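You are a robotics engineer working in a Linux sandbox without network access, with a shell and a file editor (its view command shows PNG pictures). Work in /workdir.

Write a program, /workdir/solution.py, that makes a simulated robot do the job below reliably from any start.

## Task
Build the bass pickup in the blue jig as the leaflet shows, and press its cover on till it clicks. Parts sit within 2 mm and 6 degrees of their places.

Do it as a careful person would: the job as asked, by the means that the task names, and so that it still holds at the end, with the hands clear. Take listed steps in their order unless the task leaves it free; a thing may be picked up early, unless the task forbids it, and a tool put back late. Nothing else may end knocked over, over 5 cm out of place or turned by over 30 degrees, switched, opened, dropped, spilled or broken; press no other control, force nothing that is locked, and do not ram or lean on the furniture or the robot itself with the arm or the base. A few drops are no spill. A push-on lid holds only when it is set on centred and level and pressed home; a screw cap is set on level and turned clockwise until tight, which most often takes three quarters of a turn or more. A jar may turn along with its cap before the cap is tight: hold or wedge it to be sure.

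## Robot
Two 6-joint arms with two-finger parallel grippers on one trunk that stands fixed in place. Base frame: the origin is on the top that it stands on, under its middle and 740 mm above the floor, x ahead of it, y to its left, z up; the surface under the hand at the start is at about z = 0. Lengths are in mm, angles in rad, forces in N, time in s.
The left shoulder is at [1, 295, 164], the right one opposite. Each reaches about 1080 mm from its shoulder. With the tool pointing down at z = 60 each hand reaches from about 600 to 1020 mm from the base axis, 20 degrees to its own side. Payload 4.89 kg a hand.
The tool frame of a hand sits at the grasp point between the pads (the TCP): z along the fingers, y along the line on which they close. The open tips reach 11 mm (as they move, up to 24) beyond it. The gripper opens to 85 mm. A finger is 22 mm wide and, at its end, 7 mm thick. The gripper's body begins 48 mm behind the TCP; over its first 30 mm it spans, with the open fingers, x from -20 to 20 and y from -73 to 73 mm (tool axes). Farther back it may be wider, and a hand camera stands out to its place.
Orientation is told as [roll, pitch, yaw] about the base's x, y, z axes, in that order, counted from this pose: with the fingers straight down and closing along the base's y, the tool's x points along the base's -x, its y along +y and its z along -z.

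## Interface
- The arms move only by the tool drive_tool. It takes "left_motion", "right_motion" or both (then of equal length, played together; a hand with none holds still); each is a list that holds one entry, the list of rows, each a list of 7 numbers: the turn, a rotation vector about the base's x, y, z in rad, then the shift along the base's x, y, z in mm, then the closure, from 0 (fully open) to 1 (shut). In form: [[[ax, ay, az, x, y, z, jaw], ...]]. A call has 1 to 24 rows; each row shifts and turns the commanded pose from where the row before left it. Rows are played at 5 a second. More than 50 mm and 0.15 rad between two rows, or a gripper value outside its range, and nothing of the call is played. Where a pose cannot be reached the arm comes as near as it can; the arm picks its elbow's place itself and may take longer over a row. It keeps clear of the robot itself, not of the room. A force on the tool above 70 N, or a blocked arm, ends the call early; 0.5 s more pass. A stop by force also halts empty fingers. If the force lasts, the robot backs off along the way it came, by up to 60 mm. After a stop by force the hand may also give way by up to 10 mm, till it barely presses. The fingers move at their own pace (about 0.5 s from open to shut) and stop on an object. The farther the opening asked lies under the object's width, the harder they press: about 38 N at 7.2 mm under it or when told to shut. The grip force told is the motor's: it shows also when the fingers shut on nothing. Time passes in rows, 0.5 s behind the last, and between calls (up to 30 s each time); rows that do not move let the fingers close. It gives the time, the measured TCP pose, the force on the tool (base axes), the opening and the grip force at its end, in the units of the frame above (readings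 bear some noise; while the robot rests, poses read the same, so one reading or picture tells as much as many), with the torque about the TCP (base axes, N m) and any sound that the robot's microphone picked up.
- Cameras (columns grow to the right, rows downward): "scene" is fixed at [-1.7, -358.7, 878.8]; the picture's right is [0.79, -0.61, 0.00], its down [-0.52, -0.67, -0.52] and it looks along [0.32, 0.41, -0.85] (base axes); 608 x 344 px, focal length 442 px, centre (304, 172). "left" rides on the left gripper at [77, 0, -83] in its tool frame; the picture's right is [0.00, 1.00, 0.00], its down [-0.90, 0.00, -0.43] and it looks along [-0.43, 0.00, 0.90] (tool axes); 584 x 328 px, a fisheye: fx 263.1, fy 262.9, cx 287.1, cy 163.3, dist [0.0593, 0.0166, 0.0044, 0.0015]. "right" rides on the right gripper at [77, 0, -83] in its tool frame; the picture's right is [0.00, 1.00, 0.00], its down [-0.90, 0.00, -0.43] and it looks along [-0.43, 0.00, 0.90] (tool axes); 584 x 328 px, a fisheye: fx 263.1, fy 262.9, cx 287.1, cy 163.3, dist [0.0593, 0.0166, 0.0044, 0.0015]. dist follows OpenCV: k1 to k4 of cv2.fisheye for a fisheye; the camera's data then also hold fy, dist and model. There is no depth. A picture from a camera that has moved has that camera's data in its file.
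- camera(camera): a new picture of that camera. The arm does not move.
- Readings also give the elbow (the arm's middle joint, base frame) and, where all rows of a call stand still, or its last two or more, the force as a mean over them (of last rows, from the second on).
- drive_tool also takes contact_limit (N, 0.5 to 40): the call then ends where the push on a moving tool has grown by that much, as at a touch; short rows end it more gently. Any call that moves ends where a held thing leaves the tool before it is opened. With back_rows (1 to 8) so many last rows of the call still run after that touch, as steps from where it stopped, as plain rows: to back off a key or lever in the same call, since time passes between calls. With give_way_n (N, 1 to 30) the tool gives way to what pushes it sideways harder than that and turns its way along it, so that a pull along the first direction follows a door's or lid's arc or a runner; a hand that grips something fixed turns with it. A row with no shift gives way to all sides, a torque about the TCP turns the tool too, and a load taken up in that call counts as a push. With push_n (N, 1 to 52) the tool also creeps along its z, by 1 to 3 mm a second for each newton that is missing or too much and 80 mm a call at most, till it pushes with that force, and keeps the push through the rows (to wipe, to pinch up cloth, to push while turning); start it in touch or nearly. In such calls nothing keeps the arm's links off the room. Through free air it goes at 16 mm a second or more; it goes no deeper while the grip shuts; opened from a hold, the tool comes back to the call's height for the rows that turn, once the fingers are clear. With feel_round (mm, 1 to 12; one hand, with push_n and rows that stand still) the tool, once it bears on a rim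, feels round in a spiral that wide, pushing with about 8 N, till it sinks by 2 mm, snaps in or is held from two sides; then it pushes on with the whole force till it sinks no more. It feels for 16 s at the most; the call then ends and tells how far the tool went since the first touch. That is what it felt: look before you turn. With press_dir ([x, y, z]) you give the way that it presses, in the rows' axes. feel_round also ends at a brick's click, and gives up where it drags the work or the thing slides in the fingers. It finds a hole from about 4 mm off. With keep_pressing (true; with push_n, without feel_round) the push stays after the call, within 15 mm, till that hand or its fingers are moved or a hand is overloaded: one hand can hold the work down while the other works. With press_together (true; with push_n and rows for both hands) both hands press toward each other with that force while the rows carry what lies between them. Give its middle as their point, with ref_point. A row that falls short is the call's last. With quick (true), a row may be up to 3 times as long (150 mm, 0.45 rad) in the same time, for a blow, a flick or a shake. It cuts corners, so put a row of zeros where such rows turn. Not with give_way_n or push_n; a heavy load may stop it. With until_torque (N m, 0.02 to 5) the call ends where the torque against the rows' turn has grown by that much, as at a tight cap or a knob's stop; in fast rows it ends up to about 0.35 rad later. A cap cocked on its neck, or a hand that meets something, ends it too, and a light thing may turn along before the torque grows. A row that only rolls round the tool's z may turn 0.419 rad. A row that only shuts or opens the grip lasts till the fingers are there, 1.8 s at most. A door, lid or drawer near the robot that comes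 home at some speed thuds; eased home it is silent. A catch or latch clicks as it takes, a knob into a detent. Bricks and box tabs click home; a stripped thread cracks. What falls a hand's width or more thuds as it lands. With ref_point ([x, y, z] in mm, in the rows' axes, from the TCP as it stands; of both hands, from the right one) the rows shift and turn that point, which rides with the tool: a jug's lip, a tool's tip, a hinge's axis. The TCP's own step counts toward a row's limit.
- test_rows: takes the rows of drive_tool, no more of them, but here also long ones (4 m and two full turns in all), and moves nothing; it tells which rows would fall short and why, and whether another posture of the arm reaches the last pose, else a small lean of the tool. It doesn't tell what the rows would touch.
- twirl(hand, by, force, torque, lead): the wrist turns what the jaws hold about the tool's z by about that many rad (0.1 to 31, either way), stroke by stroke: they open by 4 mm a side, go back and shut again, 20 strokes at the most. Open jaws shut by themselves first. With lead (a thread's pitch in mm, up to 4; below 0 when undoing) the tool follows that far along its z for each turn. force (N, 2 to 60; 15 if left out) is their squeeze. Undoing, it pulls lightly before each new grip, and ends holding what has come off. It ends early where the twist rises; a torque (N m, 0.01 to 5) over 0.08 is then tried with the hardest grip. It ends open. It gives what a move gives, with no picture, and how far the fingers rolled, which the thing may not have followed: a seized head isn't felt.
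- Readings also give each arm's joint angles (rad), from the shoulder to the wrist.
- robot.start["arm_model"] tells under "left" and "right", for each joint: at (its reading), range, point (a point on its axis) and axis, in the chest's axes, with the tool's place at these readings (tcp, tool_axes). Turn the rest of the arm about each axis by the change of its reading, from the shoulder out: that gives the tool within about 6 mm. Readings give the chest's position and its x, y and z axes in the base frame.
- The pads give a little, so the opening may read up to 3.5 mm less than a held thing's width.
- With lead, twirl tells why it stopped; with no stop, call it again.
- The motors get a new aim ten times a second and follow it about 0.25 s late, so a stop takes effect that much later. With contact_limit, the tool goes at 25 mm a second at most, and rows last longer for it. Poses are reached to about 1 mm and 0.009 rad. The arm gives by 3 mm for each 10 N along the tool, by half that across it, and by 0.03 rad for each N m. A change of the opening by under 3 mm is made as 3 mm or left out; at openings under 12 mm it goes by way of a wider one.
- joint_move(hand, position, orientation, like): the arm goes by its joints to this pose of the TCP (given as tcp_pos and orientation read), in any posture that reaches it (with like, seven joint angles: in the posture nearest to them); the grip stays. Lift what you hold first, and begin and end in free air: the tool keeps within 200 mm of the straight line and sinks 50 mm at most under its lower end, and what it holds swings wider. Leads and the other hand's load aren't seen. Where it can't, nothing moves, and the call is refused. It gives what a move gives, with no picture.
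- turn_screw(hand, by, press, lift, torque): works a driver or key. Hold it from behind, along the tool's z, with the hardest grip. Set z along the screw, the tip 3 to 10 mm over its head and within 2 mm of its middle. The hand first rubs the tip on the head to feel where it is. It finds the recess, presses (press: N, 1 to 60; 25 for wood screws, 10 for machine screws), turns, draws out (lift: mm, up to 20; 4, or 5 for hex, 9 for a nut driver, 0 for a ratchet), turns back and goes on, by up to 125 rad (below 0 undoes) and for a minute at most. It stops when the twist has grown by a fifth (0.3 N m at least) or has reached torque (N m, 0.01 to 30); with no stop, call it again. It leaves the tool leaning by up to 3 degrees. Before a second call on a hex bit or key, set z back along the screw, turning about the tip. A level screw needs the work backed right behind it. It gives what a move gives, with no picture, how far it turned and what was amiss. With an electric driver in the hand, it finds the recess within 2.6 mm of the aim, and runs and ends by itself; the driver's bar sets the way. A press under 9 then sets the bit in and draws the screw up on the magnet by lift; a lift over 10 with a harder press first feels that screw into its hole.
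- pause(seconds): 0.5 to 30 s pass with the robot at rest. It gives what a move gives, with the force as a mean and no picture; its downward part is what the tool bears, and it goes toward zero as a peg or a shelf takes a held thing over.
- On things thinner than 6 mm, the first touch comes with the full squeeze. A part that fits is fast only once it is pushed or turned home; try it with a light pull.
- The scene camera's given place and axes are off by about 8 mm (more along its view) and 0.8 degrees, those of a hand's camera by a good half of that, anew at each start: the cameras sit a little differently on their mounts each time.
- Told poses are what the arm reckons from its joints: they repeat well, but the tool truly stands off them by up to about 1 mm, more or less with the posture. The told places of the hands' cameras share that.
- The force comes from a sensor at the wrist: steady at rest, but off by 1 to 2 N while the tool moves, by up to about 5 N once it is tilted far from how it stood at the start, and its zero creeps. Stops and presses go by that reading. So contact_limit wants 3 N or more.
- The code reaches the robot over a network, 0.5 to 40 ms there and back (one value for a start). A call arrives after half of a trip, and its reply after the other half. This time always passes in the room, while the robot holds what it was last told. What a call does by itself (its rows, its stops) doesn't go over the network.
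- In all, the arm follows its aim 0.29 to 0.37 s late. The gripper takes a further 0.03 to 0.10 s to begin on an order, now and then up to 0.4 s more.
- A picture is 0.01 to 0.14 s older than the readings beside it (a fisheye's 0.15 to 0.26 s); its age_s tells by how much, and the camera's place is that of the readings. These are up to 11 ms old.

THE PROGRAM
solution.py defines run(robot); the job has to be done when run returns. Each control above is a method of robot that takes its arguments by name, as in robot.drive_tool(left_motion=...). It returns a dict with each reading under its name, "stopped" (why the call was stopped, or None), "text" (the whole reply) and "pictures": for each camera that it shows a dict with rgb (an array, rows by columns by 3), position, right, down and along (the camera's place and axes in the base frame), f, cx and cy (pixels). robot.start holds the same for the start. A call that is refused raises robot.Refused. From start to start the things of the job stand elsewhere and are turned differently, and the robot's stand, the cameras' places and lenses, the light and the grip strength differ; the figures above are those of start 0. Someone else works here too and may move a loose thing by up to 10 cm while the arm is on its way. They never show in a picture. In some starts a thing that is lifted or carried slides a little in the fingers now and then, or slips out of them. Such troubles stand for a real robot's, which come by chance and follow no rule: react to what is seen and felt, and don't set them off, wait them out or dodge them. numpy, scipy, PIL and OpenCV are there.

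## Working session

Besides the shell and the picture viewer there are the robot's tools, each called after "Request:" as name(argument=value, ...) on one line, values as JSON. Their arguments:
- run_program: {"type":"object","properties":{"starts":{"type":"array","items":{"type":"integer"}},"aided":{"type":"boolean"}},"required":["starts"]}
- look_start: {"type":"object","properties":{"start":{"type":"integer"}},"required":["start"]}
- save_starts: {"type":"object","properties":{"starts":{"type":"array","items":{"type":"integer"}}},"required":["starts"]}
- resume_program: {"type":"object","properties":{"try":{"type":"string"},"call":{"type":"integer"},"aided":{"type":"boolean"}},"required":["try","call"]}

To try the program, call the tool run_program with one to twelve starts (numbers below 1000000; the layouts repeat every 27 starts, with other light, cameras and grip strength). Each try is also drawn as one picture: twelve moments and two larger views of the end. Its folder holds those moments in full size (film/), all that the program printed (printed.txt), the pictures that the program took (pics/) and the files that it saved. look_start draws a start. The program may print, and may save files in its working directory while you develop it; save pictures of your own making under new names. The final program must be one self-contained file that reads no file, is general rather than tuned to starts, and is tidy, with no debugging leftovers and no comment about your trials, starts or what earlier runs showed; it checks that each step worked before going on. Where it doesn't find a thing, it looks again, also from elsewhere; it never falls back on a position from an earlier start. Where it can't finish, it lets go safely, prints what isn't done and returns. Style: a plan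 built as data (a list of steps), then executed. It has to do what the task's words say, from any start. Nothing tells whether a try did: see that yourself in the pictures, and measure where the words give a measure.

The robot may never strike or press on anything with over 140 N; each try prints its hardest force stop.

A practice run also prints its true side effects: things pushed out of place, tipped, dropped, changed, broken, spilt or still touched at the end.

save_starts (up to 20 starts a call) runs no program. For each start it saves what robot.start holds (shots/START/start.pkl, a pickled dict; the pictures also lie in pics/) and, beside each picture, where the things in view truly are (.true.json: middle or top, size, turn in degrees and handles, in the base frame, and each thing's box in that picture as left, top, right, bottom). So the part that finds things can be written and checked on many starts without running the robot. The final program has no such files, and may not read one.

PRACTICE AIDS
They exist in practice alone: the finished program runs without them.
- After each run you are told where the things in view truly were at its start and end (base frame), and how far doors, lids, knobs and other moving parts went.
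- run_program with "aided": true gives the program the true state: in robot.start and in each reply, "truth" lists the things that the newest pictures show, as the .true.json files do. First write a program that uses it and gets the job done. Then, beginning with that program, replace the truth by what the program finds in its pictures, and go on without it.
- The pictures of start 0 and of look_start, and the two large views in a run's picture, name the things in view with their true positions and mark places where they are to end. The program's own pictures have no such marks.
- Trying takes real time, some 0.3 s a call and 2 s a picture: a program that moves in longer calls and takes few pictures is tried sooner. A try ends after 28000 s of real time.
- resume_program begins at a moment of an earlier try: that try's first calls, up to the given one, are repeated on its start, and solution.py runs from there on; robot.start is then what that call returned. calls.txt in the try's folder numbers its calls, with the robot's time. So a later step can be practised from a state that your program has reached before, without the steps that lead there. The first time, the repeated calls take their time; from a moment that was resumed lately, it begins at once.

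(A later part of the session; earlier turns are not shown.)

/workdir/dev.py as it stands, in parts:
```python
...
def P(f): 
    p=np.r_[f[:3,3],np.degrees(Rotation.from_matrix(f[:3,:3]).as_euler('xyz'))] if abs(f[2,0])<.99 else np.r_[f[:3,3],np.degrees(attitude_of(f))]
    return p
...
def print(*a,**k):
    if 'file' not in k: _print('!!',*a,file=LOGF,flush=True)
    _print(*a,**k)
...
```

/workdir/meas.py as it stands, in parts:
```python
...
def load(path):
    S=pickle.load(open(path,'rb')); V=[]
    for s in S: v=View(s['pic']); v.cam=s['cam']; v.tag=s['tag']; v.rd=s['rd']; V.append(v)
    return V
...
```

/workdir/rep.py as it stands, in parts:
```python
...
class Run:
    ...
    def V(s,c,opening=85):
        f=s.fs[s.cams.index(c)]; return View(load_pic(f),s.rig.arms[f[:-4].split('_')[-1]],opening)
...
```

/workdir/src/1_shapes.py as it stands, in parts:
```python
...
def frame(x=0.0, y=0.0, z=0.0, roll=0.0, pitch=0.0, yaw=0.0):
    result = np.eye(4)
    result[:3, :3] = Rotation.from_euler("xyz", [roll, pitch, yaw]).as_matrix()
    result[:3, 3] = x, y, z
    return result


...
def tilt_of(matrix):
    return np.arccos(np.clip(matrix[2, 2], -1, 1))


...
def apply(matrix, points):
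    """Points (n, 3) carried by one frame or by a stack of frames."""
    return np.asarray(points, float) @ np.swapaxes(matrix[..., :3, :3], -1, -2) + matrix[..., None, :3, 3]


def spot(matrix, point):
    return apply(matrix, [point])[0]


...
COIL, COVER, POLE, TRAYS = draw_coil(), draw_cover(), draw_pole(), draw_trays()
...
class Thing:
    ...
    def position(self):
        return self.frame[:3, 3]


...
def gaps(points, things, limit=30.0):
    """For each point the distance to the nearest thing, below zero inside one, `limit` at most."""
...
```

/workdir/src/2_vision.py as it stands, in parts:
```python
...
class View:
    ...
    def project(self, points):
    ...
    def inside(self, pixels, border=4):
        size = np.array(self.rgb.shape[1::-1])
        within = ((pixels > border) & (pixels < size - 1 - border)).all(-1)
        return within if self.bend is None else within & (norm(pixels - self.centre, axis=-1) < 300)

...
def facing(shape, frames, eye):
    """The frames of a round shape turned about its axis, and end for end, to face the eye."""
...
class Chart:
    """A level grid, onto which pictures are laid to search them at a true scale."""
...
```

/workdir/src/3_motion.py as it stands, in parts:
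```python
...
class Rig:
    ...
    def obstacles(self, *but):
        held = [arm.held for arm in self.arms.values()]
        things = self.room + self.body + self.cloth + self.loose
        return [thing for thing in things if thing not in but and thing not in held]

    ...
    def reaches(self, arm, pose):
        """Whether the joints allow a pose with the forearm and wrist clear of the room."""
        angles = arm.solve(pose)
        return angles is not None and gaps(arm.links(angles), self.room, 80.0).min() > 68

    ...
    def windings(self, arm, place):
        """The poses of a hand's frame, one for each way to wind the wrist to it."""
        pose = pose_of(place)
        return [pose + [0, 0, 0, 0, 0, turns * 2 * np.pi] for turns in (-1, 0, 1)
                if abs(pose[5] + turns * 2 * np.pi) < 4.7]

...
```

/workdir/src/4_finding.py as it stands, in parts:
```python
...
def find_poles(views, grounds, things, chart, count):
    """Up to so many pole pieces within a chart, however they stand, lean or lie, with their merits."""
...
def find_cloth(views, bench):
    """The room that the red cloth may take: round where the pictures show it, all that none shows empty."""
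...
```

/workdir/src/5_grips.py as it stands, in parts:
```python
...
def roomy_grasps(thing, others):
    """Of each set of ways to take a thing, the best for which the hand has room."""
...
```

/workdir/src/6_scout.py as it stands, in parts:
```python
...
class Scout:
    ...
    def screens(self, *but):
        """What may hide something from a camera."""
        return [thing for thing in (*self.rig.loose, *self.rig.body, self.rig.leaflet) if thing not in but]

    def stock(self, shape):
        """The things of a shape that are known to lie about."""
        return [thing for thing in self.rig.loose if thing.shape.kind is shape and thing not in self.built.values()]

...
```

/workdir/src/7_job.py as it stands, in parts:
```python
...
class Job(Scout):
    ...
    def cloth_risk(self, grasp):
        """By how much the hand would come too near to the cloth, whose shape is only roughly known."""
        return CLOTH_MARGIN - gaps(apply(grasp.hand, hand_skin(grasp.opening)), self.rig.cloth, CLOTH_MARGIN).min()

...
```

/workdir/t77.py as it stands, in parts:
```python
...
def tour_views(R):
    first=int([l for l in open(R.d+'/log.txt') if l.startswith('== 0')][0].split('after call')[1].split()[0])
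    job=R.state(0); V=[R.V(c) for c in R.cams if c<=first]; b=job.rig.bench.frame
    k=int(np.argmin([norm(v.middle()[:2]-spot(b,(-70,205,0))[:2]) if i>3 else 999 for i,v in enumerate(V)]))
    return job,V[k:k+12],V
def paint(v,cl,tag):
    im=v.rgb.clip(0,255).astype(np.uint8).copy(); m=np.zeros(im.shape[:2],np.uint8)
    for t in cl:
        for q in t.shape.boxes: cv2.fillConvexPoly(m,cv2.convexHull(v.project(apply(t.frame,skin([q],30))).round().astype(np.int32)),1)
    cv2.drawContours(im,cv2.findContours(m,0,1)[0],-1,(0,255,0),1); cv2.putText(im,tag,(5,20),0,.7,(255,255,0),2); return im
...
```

View /workdir/v/a.png

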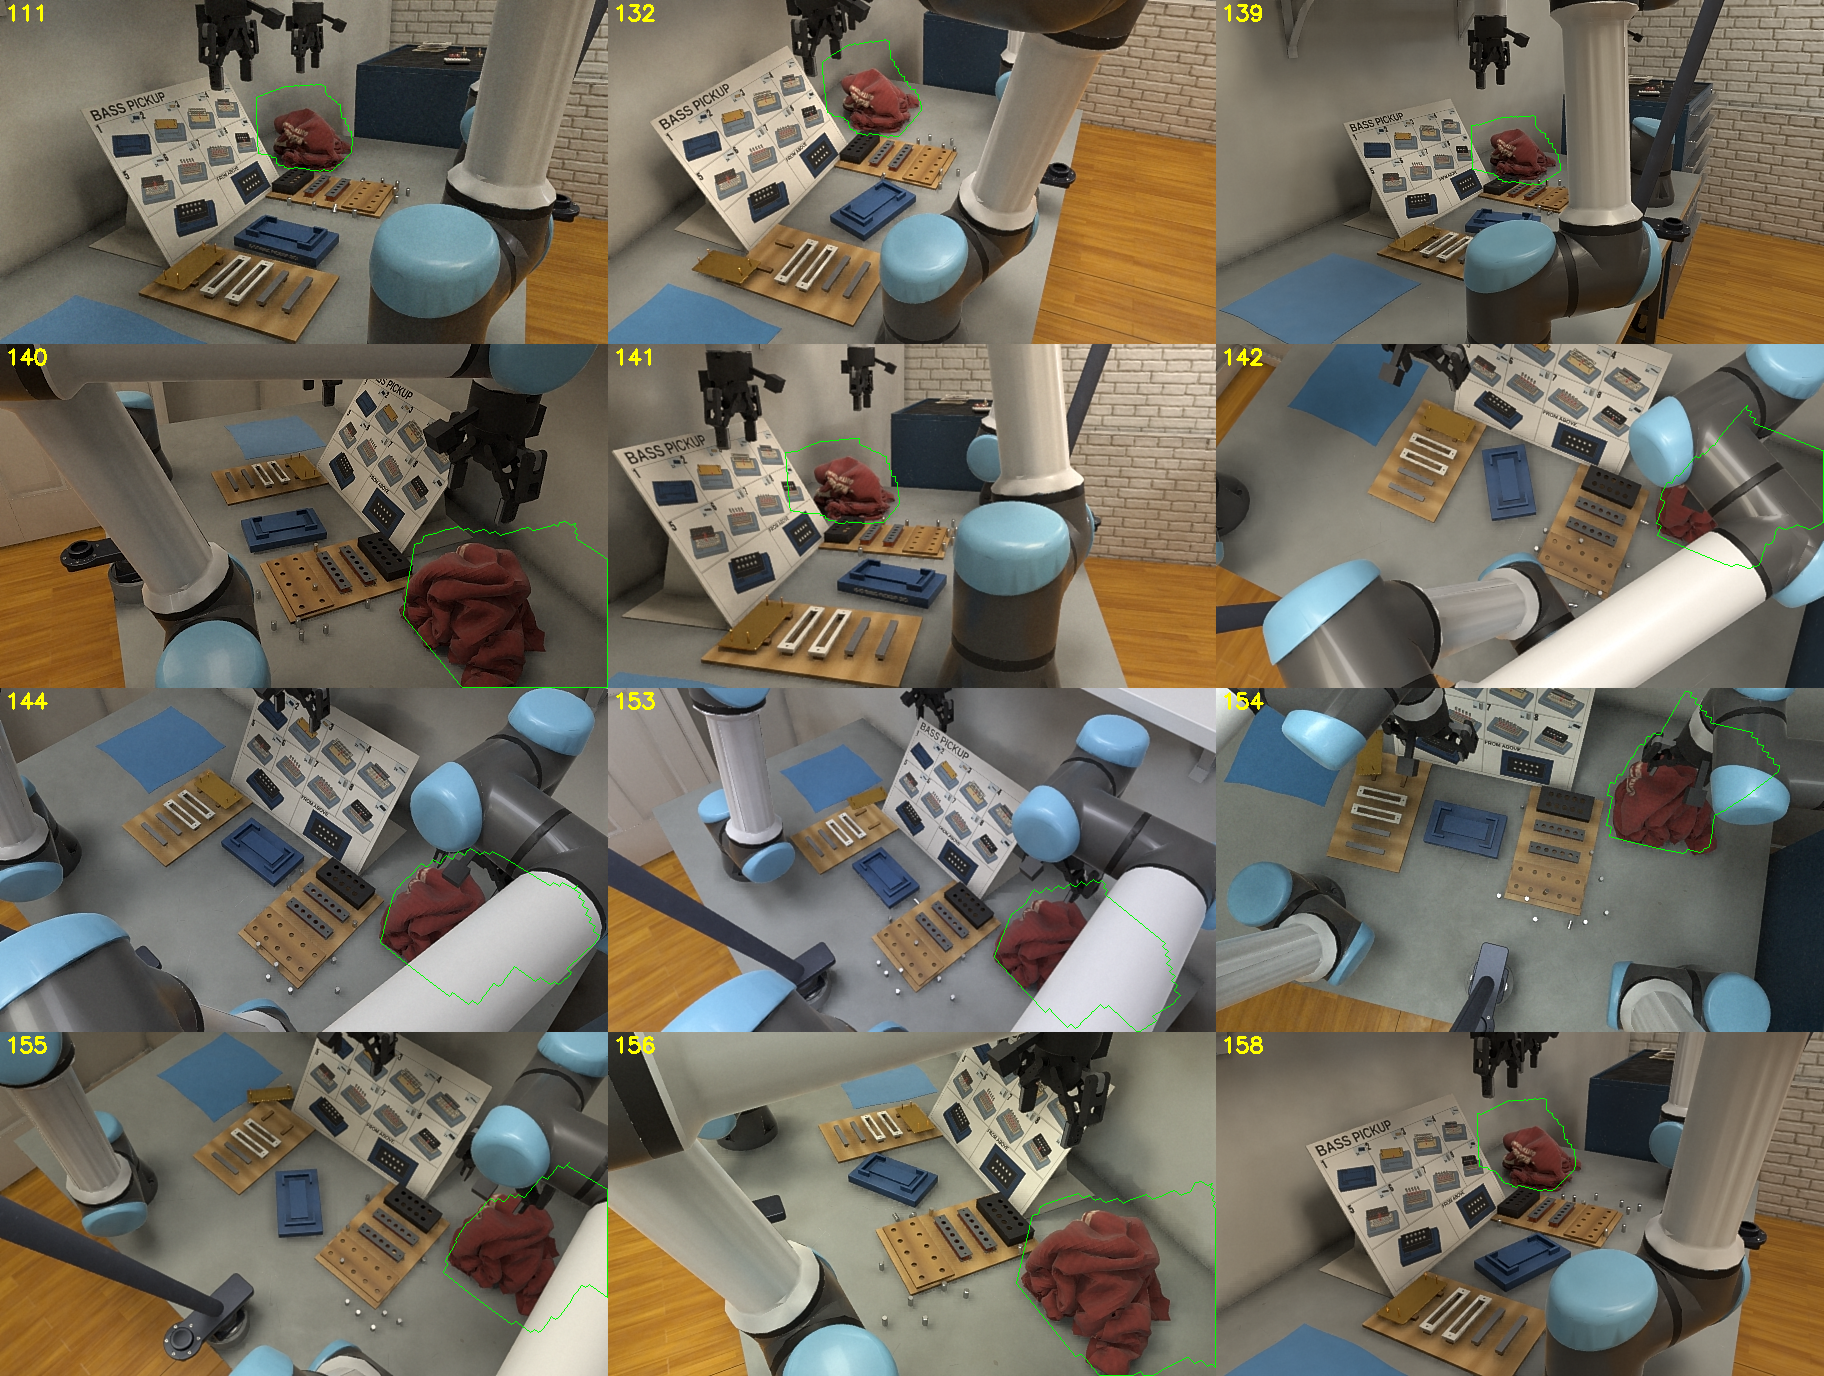

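```bash
cd /workdir && python - <<'EOF'
from t77 import *
import json
R=Run('028_start140'); job,views,V=tour_views(R); b=job.rig.bench.frame
for t in job.stock(POLE): print(spot(inv(b),t.position).round(1), round(tilt_of(t.frame),2))
print('cover',P(inv(b)@job.stock(COVER)[0].frame))
print(glob.glob('shots/1031/pics/*')+glob.glob('runs/*113'))
ims=[]
cs=[c for c in R.cams if c<100]; print(cs)
cl=find_cloth(views,job.rig.bench)
for v in V[-8:]+[R.V(c) for c in R.cams if 519<c<545]:
    pt=spot(b,(130,-288,15)); p=v.project(pt[None])[0]
    if v.inside(p[None])[0]:
        im=paint(v,cl,'')
        for t in job.stock(POLE): cv2.circle(im,tuple(int(x) for x in v.project(t.position[None]+[0,0,9])[0]),2,(255,0,255),-1)
        ims.append(im)
ims=ims[:9]
while len(ims)%3: ims.append(ims[0]*0)
cv2.imwrite('v/a.png',np.vstack([np.hstack(ims[i:i+3]) for i in range(0,len(ims),3)])[...,::-1])
EOF
grep -n "^==\|grasp right\|set_down\|!!" runs/028_start140/log.txt | sed -n '25,70p' | cut -c1-200
```

```text
[-165.7 -204.     9.5] 0.0
[-165.2 -286.6    9.5] 0.0
[ -65.  -237.    17.5] 0.0
[-123.8 -297.5    9.5] 0.0
[ -13.6 -127.2   17.5] 0.0
[ -85.9 -328.3    9.5] 0.0
[-129.4 -325.7    9.5] 0.0
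[ 120.2 -287.5   17.5] 0.0
[  10.5 -304.     9.5] 0.0
[ 132.  -283.9   17.5] 0.0
cover [ 102.94 -205.11    7.43   -0.24    0.01   89.89]
['shots/1031/pics/000_scene.png', 'shots/1031/pics/000_left.json', 'shots/1031/pics/000_left.png', 'shots/1031/pics/000_scene.json', 'shots/1031/pics/000_scene.true.json', 'shots/1031/pics/000_right.true.json', 'shots/1031/pics/000_right.png', 'shots/1031/pics/000_left.true.json', 'shots/1031/pics/000_right.json', 'runs/019_start113']
[6, 9, 12, 15, 19, 22, 25, 28, 31, 34, 37, 40, 43, 46, 49, 52, 55, 58, 61, 64, 67, 70, 73, 76, 79, 82, 91, 94]
399:== 10 far pole piece 4 after call 408 t=598.0 cpu=58
401: grasp right at [ 240.81 -212.6     9.5     0.      0.      0.  ] cost 2.6 [ 240.81 -212.6    38.4     0.      0.      0.  ] 9.5 20.5 True
425:== 11 far pole piece 5 after call 432 t=632.2 cpu=60
427: grasp right at [ 199.46 -201.77    9.5     0.      0.      0.  ] cost 2.8 [ 205.2  -201.77   37.82    0.     11.46    0.  ] 9.5 20.5 True
436:!! far pole piece 5: the pole piece slipped out of the fingers
448: grasp right at [ 202.94 -224.45    9.5     0.      0.      0.  ] cost 2.8 [ 202.94 -218.71   37.82    0.     11.46   90.  ] 9.5 20.5 True
473:== 12 near pole piece 1 after call 491 t=706.9 cpu=65
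475: grasp right at [ 375.13 -219.1     9.5     0.      0.      0.  ] cost 1.0 [ 375.13 -219.1    38.4     0.      0.     90.  ] 9.5 20.5 True
499:== 13 near pole piece 2 after call 515 t=743.4 cpu=68
500: grasp right at [ 484.81 -202.6    17.5     0.      0.      0.  ] NONE
502: grasp right at [ 496.61 -198.92   17.5     0.      0.      0.  ] cost 7.5 [ 504.63 -195.6    45.23    0.     11.46   22.5 ] 9.5 16.0 True
504:!! near pole piece 2: the pole piece is no longer where it was
517: grasp right at [ 484.81 -202.6    17.5     0.      0.      0.  ] cost 0.9 [ 484.81 -202.6    46.4     0.      0.    -90.  ] 9.5 20.5 True
541:== 14 near pole piece 3 after call 563 t=820.4 cpu=78
543: grasp right at [ 278.81 -243.42    9.5     0.      0.      0.  ] cost 0.9 [ 278.81 -243.42   38.4     0.      0.      0.  ] 9.5 20.5 True
567:== 15 near pole piece 4 after call 587 t=854.6 cpu=80
569: grasp right at [ 235.31 -240.77    9.5     0.      0.      0.  ] cost 2.8 [ 241.05 -240.77   37.82    0.     11.46    0.  ] 9.5 20.5 True
593:== 16 near pole piece 5 after call 611 t=888.0 cpu=82
595: grasp right at [ 513.96 -204.42    9.5     0.      0.      0.  ] cost 1.1 [ 513.96 -204.42   38.4     0.      0.    -90.  ] 9.5 20.5 True
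600:!! near pole piece 5: the hand met something before it got to the pole piece
657: grasp right at [433.67 325.4   12.75  90.     0.  ] cost 27.4 [433.67 325.4   35.65   0.     0.     0.  ] 9.5 20.5 False
666:!! near pole piece 5: the pole piece slipped out of the fingers
678: grasp right at [445.39 263.78  12.75  90.    17.01] cost 17.6 [ 424.61  257.43   31.46    0.     57.3  -162.99] 9.5 20.5 False
683:!! near pole piece 5: the hand met something before it got to the pole piece
696: grasp right at [400.72 268.31  12.75  90.    18.72] cost 17.6 [ 380.13  261.33   31.46    0.     57.3  -161.28] 9.5 20.5 False
701:!! near pole piece 5: the hand met something before it got to the pole piece
713: grasp right at [360.72 257.48  17.5    0.     0.     0.  ] cost 0.9 [360.72 257.48  46.4    0.     0.    90.  ] 9.5 20.5 True
720:!! near pole piece 5: the fingers missed the pole piece
731: grasp right at [325.72 231.16  17.5    0.     0.     0.  ] cost 0.9 [325.72 231.16  46.4    0.     0.    90.  ] 9.5 20.5 True
738:!! near pole piece 5: the fingers missed the pole piece
749: grasp right at [325.72 231.01  17.5    0.     0.     0.  ] cost 0.9 [325.72 231.01  46.4    0.     0.    67.5 ] 9.5 20.5 True
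756:!! near pole piece 5: the fingers missed the pole piece
767: grasp right at [325.04 232.66  17.5    0.     0.     0.  ] cost 0.9 [325.04 232.66  46.4    0.     0.   112.5 ] 9.5 20.5 True
774:!! near pole piece 5: the fingers missed the pole piece
785: grasp right at [286.19 223.66  17.5    0.     0.     0.  ] cost 0.9 [286.19 223.66  46.4    0.     0.    90.  ] 9.5 20.5 True
794:!! near pole piece 5: the pole piece slipped out of the fingers
805: grasp right at [337.44 216.36  17.5    0.     0.     0.  ] cost 0.9 [337.44 216.36  46.4    0.     0.    90.  ] 9.5 20.5 True
812:!! near pole piece 5: the pole piece slipped out of the fingers
823: grasp right at [336.9  216.53  17.5    0.     0.     0.  ] cost 0.9 [336.9  216.53  46.4    0.     0.    90.  ] 9.5 20.5 True
830:!! near pole piece 5: the pole piece slipped out of the fingers
841: grasp right at [337.37 216.26  17.5    0.     0.     0.  ] cost 0.9 [337.37 216.26  46.4    0.     0.    90.  ] 9.5 20.5 True
848:!! near pole piece 5: the pole piece slipped out of the fingers
859: grasp right at [337.77 216.6   17.5    0.     0.     0.  ] cost 0.9 [337.77 216.6   46.4    0.     0.    90.  ] 9.5 20.5 True
866:!! near pole piece 5: the pole piece slipped out of the fingers
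877: grasp right at [338.41 217.06  17.5    0.     0.     0.  ] cost 0.9 [338.41 217.06  46.4    0.     0.    90.  ] 9.5 20.5 True
884:!! near pole piece 5: the pole piece slipped out of the fingers
```

View /workdir/v/a.png

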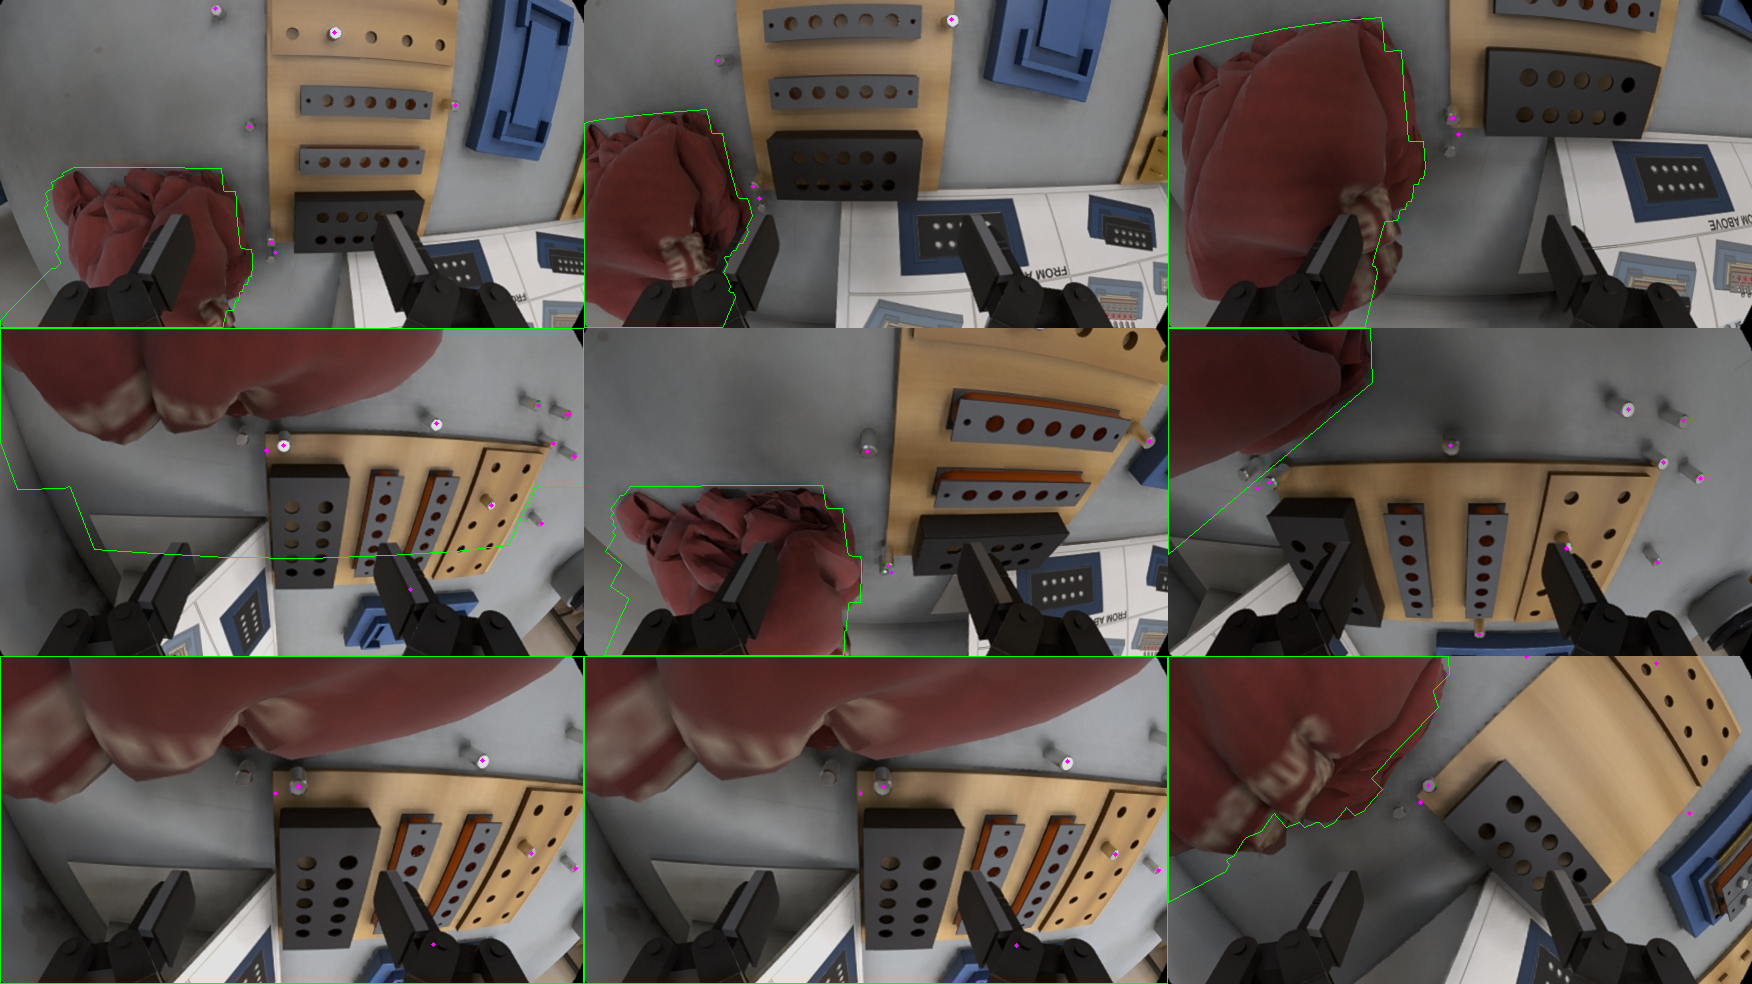

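```bash
cd /workdir && cat > t80.py <<'EOF'
from t77 import *
R=Run('028_start140'); job,views,V=tour_views(R); b=job.rig.bench.frame
job.rig.cloth=cl=find_cloth(views,job.rig.bench)
poles=job.stock(POLE)
job.rig.loose=[t for t in job.rig.loose if t.shape is not POLE]
for m,p in find_poles(views,[job.rig.bench],job.screens(),Chart(spot(b,(-50,-220,0))[:2],(240,190),2),10): print(round(m,2),P(inv(b)@p.frame))
job.rig.loose+=poles[:-1]
print('inspection views')
for cs in ([79,82],[91,94],[76,79,82,91,94]):
  for pt in ((132,-284),(149,-289)):
    print(cs,pt,[(round(m,2),P(inv(b)@p.frame)) for m,p in find_poles([R.V(c) for c in cs],[job.rig.bench],job.screens(),Chart(spot(b,(*pt,0))[:2],(12,12),1.5),1)][:2])
poles[-1].frame=frame(513.96,-204.42,9.5); job.rig.loose.append(poles[-1])
for t in (poles[7],poles[9]):
    print(' pole',P(t.frame),gaps(t.position[None],cl,60.)[0])
    G=[(g.cost+job.cloth_risk(g),job.cloth_risk(g),g) for g in roomy_grasps(t,job.rig.obstacles(t))]
    for c,r,g in sorted(G,key=lambda g:g[0])[:8]: print('   ',round(c,1),round(r,1),P(g.hand),g.direct,[job.rig.reaches(job.arm,p) for p in job.rig.windings(job.arm,g.hand)])
    if t is poles[7]: job.rig.loose.remove(t)
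EOF
python t80.py; grep -n "inspect" runs/028_start140/log.txt | head
```

```text
0.51 [-165.5  -203.82    9.5     0.     -0.     -0.02]
0.5 [-165.02 -286.29    9.5     0.     -0.     -0.02]
0.43 [-123.7  -296.98    9.5     0.     -0.     -0.02]
0.43 [ -65.   -236.82   17.5     0.     -0.     -0.02]
0.43 [ -13.65 -127.01   17.5     0.     -0.     -0.02]
0.41 [ -85.71 -327.99    9.5     0.     -0.     -0.02]
0.37 [-129.2  -325.3     9.5     0.     -0.     -0.02]
0.3 [  10.15 -303.67    9.5     0.     -0.     -0.02]
0.29 [ 119.48 -287.37   17.5     0.     -0.     -0.02]
0.25 [ 127.63 -291.88   10.62   -0.     28.19  155.71]
inspection views
[79, 82] (132, -284) [(np.float64(0.27), array([ 132.17, -284.  ,   17.5 ,    0.  ,   -0.  ,   -0.02])), (np.float64(0.26), array([ 130.47, -293.65,   10.62,   -0.  ,   26.59, -164.55]))]
[79, 82] (149, -289) [(np.float64(0.28), array([ 162.85, -291.48,    4.75,  -72.98,   90.  ,   62.01])), (np.float64(0.19), array([ 141.68, -287.5 ,    9.5 ,    0.  ,   -0.  ,   -0.02]))]
[91, 94] (132, -284) []
[91, 94] (149, -289) []
[76, 79, 82, 91, 94] (132, -284) [(np.float64(0.29), array([ 132.  , -284.  ,   17.5 ,    0.  ,   -0.  ,   -0.02])), (np.float64(0.26), array([ 130.97, -294.  ,   10.62,   -0.  ,   26.59, -164.55]))]
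[76, 79, 82, 91, 94] (149, -289) [(np.float64(0.32), array([ 163.02, -291.83,    4.75,  -70.97,   90.  ,   62.01])), (np.float64(0.19), array([ 141.83, -287.67,    9.5 ,    0.  ,   -0.  ,   -0.02]))]
 pole [ 484.81 -202.6    17.5     0.      0.      0.  ] 36.48581394740347
    2.9 0.0 [ 484.81 -196.85   45.82    0.    -11.46  -90.  ] True [np.True_]
    13.1 0.7 [ 484.81 -194.98   41.91    0.    -24.06  -90.  ] False [np.True_]
    13.6 0.0 [ 482.05 -195.93   41.     -0.    -24.06  -67.5 ] False [np.True_]
    20.5 16.9 [ 483.73 -200.01   46.42    0.    -11.46  -67.5 ] True [np.True_]
    27.7 12.0 [ 480.47 -192.13   41.82    0.     40.11  112.5 ] False [False, np.True_]
 pole [ 513.96 -204.42    9.5     0.      0.      0.  ] 22.66990507089311
    8.6 5.2 [ 513.96 -198.68   37.82    0.    -11.46  -90.  ] True [np.True_]
    19.4 16.0 [ 511.76 -199.12   37.82    0.    -11.46  -67.5 ] True [np.True_]
    30.6 16.7 [ 505.95 -196.41   33.82    0.     40.11  135.  ] False [False, np.True_]
27: inspect True [ 484.81 -202.6    17.5     0.      0.      0.  ]
30: inspect True [ 375.13 -219.1     9.5     0.      0.      0.  ]
33: inspect True [ 496.61 -198.92   17.5     0.      0.      0.  ]
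514: inspect True [ 513.96 -204.42    9.5     0.      0.      0.  ]
616: inspect False [ 603.96 -231.92    9.5     0.      0.      0.  ]
636: inspect False [ 520.99 -161.95    4.75   90.     32.01]
652: inspect True [433.67 325.4   12.75  90.     0.  ]
674: inspect True [445.39 263.78  12.75  90.    17.01]
692: inspect True [400.72 268.31  12.75  90.    18.72]
710: inspect True [360.72 257.48  17.5    0.     0.     0.  ]
```

```bash
cd /workdir && cat t76.py; head -30 t76.txt; wc -l t76.txt; sed -n 1,40p runs/028_start140/log.txt | cut -c1-150 | grep -v '^   #' ; sed -n '20,34p' runs/028_start140/log.txt | cut -c1-150
```

```text
from rep import *
import re,sys
from multiprocessing import Pool
def one(d):
    rows=[]
    if not os.path.exists(d+'/vlog.pkl'): return rows
    R=Run(d); lines=open(d+'/log.txt').read().splitlines(); call=0; k=0
    for i,l in enumerate(lines):
        m=re.match(r'   #(\d+)',l)
        if m: call=int(m[1])
        m=re.match(r'== (\d+)',l)
        if m: k=int(m[1])
        m=re.match(r' inspect True \[([^\]]*)\]',l)
        if m:
            p=np.array(m[1].split(),float); job=R.state(k)
            cs=[c for c in R.cams if c<=call+1][-2:]; views=[R.V(c) for c in cs]
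            job.rig.loose=[t for t in job.rig.loose if not(t.shape is POLE and norm(t.position-p[:3])<12)]
            f=find_poles(views,job.grounds(p[:3]),job.screens(),Chart(p[:2],(6,6),1.5),1)
            rows.append((d[5:],call,k,p,f[0][0] if f else 0))
    return rows
if __name__=='__main__':
    rows=sum(Pool(4).map(one,sorted(glob.glob('runs/028_*')+glob.glob('runs/022_*')+glob.glob('runs/019_*'))),[])
    for r in sorted(rows,key=lambda r:r[4]): print(*r[:3],r[3].round(),round(r[4],2))
019_start113 789 16 [ 514. -204.   10.    0.    0.    0.] 0
028_start154 695 16 [342. 179.  42.   0.   0.   0.] 0
019_start114 78 0 [343. -60.  18.   0.   0.   0.] 0.17
028_start154 946 16 [277. 214.  25.  90. 107.] 0.19
028_start140 775 16 [445. 264.  13.  90.  17.] 0.2
022_start110 66 0 [398.  27.  10.   0.   0.   0.] 0.21
028_start140 800 16 [401. 268.  13.  90.  19.] 0.21
028_start140 825 16 [361. 257.  18.   0.   0.   0.] 0.22
028_start158 85 0 [418.  29.  10.   0.   0.   0.] 0.22
028_start155 590 16 [ 129. -236.    5.   90.  114.] 0.22
028_start154 1038 16 [305. 353.  18.   0.   0.   0.] 0.23
028_start154 501 11 [344. 187.  30.   0.  42.  94.] 0.23
028_start144 70 0 [ 277. -262.   10.    0.    0.    0.] 0.24
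019_start114 66 0 [318. -66.  18.   0.   0.   0.] 0.24
028_start154 1013 16 [300. 357.  13.  90. 163.] 0.25
028_start140 1053 16 [338. 217.  18.   0.   0.   0.] 0.26
028_start154 78 0 [392.  25.  10.   0.   0.   0.] 0.26
028_start140 925 16 [286. 224.  18.   0.   0.   0.] 0.26
028_start140 538 13 [ 514. -204.   10.    0.    0.    0.] 0.26
028_start154 897 16 [292. 307.  13.  90.  -6.] 0.26
028_start140 875 16 [326. 231.  18.   0.   0.   0.] 0.27
028_start140 953 16 [337. 216.  18.   0.   0.   0.] 0.27
028_start154 868 16 [341. 303.  13.  90.  -6.] 0.28
022_start116 67 0 [ 312. -463.   10.    0.    0.    0.] 0.29
028_start140 78 0 [ 497. -199.   18.    0.    0.    0.] 0.29
028_start140 850 16 [326. 231.  18.   0.   0.   0.] 0.29
028_start154 783 16 [297. 295.  13.  90.   0.] 0.29
028_start154 727 16 [298. 290.  13.  90.   0.] 0.3
022_start130 72 0 [346. -38.  18.   0.   0.   0.] 0.3
028_start141 73 0 [ 184. -103.   18.    0.    0.    0.] 0.31
105 t76.txt
DROP {6: 2.2, 1: 4.2, 11: 5.6}
 inspect True [ 484.81 -202.6    17.5     0.      0.      0.  ]
 inspect True [ 375.13 -219.1     9.5     0.      0.      0.  ]
 inspect True [ 496.61 -198.92   17.5     0.      0.      0.  ]
mount [ 2.03 -2.15  3.55 -0.22 -0.11  0.01]
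   jig [314.11  52.38   0.01  -0.     0.   174.5 ]
   cloth [0. 0. 0. 0. 0. 0.]
   cover [ 467.56 -120.16    7.43   -0.24    0.01   89.91]
   baseplate [460.26 290.26  14.52  -0.13   0.07  89.9 ]
   spacer [347.07 290.48  14.33   0.06  -0.07  90.04]
   spacer [391.06 290.5   14.4   -0.57   0.18  90.  ]
   #48 r n4 d [52.17 10.02 -2.96]  -> [ 279.2 -220.7  107.9] [ -2 253  -1] F [-0.1  0.1 -0.1] w 85.3  
   #51 r n14 d [-44.05  94.08   9.99]  -> [ 234.8 -126.4  117.7] [   0  252 1570] F [-0.3  0.  -0.5] w 85.3  
   #54 r n6 d [160.05  20.11  20.06]  -> [ 394.8 -106.8  137.8] [   0  252 1570] F [-0.5  0.4  0.2] w 85.3  
   #57 r n15 d [  4.01 -83.63   6.63]  -> [ 398.8 -189.6  144.1] [  3 102   5] F [-0.3  0.3 -0.4] w 85.3  
   #60 r n5 d [48.71 89.92 -6.86]  -> [447.2 -99.8 136.7] [ 2 -2  4] F [-0.3  0.   0. ] w 85.3  
   #63 r n6 d [  57.34 -102.8   -19.18]  -> [ 504.2 -202.8  117.8] [   0 -103   -3] F [-0.1 -0.2  0.3] w 85.3  
   #66 r n14 d [-20.58  20.61   0.08]  -> [ 484.2 -182.1  117.6] [  -2 -101 1567] F [ 0.3  0.2 -0.8] w 85.3  
 inspect True [ 484.81 -202.6    17.5     0.      0.      0.  ]
   #69 r n19 d [-93.   -36.92 -36.83]  -> [ 390.7 -218.8   81.2] [   0 -351    5] F [-0.5  0.   0.5] w 85.3  
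   #72 r n19 d [-16.24  33.36  -6.3 ]  -> [ 374.6 -184.5   74.8] [  -2 -100 1567] F [-0.1 -0.2 -0.4] w 85.3  
 inspect True [ 375.13 -219.1     9.5     0.      0.      0.  ]
   #75 r n7 d [117.49  11.85   1.13]  -> [ 492.3 -172.9   76.4] [  -2 -100 1567] F [-0.4 -0.2  0.1] w 85.3  
   #78 r n3 d [-0.01 -0.16 -0.14]  -> [ 492.2 -172.9   76.4] [  -2  -99 1576] F [ 0.  -0.2  0.2] w 85.3  
 inspect True [ 496.61 -198.92   17.5     0.      0.      0.  ]
mount [ 2.03 -2.15  3.55 -0.22 -0.11  0.01]
```

```bash
cd /workdir && python - <<'EOF'
from t77 import *
import json
for n in ('scene','right'):
    try:
        T=json.load(open(f'shots/1031/pics/000_{n}.true.json'))
        print(n,[(t.get('name'),t.get('middle') or t.get('top')) for t in (T if isinstance(T,list) else T['things'])])
    except Exception as e: print(e)
R=Run('028_start140'); job,views,V=tour_views(R); b=job.rig.bench.frame; print(P(b))
ims=[]
for c in [55,58,61,64,67,76]+[c for c in R.cams if 519<c<545]:
    v=R.V(c); pt=spot(b,(140,-288,10)); p=v.project(pt[None])[0]
    if v.inside(p[None])[0]:
        im=cv2.resize(cv2.getRectSubPix((255*(v.rgb/255)**.7).clip(0,255).astype(np.uint8),(100,100),tuple(map(float,p))),None,fx=4,fy=4,interpolation=cv2.INTER_CUBIC)
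        for pos,col in (((149,-289,9.5),(0,255,0)),((132,-284,17.5),(255,0,255))):
            f=facing(POLE,b@frame(*pos),v.eye)
            for q in (v.project(apply(f,POLE.edges[:,:3]))-p+50)*4: cv2.circle(im,tuple(int(x) for x in q),1,col,-1)
        cv2.putText(im,str(c),(5,20),0,.7,(255,255,0),2); ims.append(im)
ims=ims[:12]
while len(ims)%4: ims.append(ims[0]*0)
cv2.imwrite('v/a.png',np.vstack([np.hstack(ims[i:i+4]) for i in range(0,len(ims),4)])[...,::-1])
EOF
```

```text
scene [('blue pickup jig', None), ('brass baseplate', None), ('white spacer frame', None), ('grey magnet bar', None), ('copper-wound coil', None), ('white spacer frame', None), ('grey magnet bar', None), ('copper-wound coil', None), ('steel pole piece', None), ('steel pole piece', None), ('steel pole piece', None), ('steel pole piece', None), ('steel pole piece', None), ('steel pole piece', None), ('steel pole piece', None), ('steel pole piece', None)]
right [('blue pickup jig', None), ('brass baseplate', None), ('white spacer frame', None), ('grey magnet bar', None), ('copper-wound coil', None), ('white spacer frame', None), ('grey magnet bar', None), ('copper-wound coil', None), ('steel pole piece', None), ('steel pole piece', None), ('steel pole piece', None), ('steel pole piece', None), ('steel pole piece', None), ('steel pole piece', None), ('steel pole piece', None), ('steel pole piece', None)]
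[364.57  84.92  -0.    -0.     0.     0.02]
```

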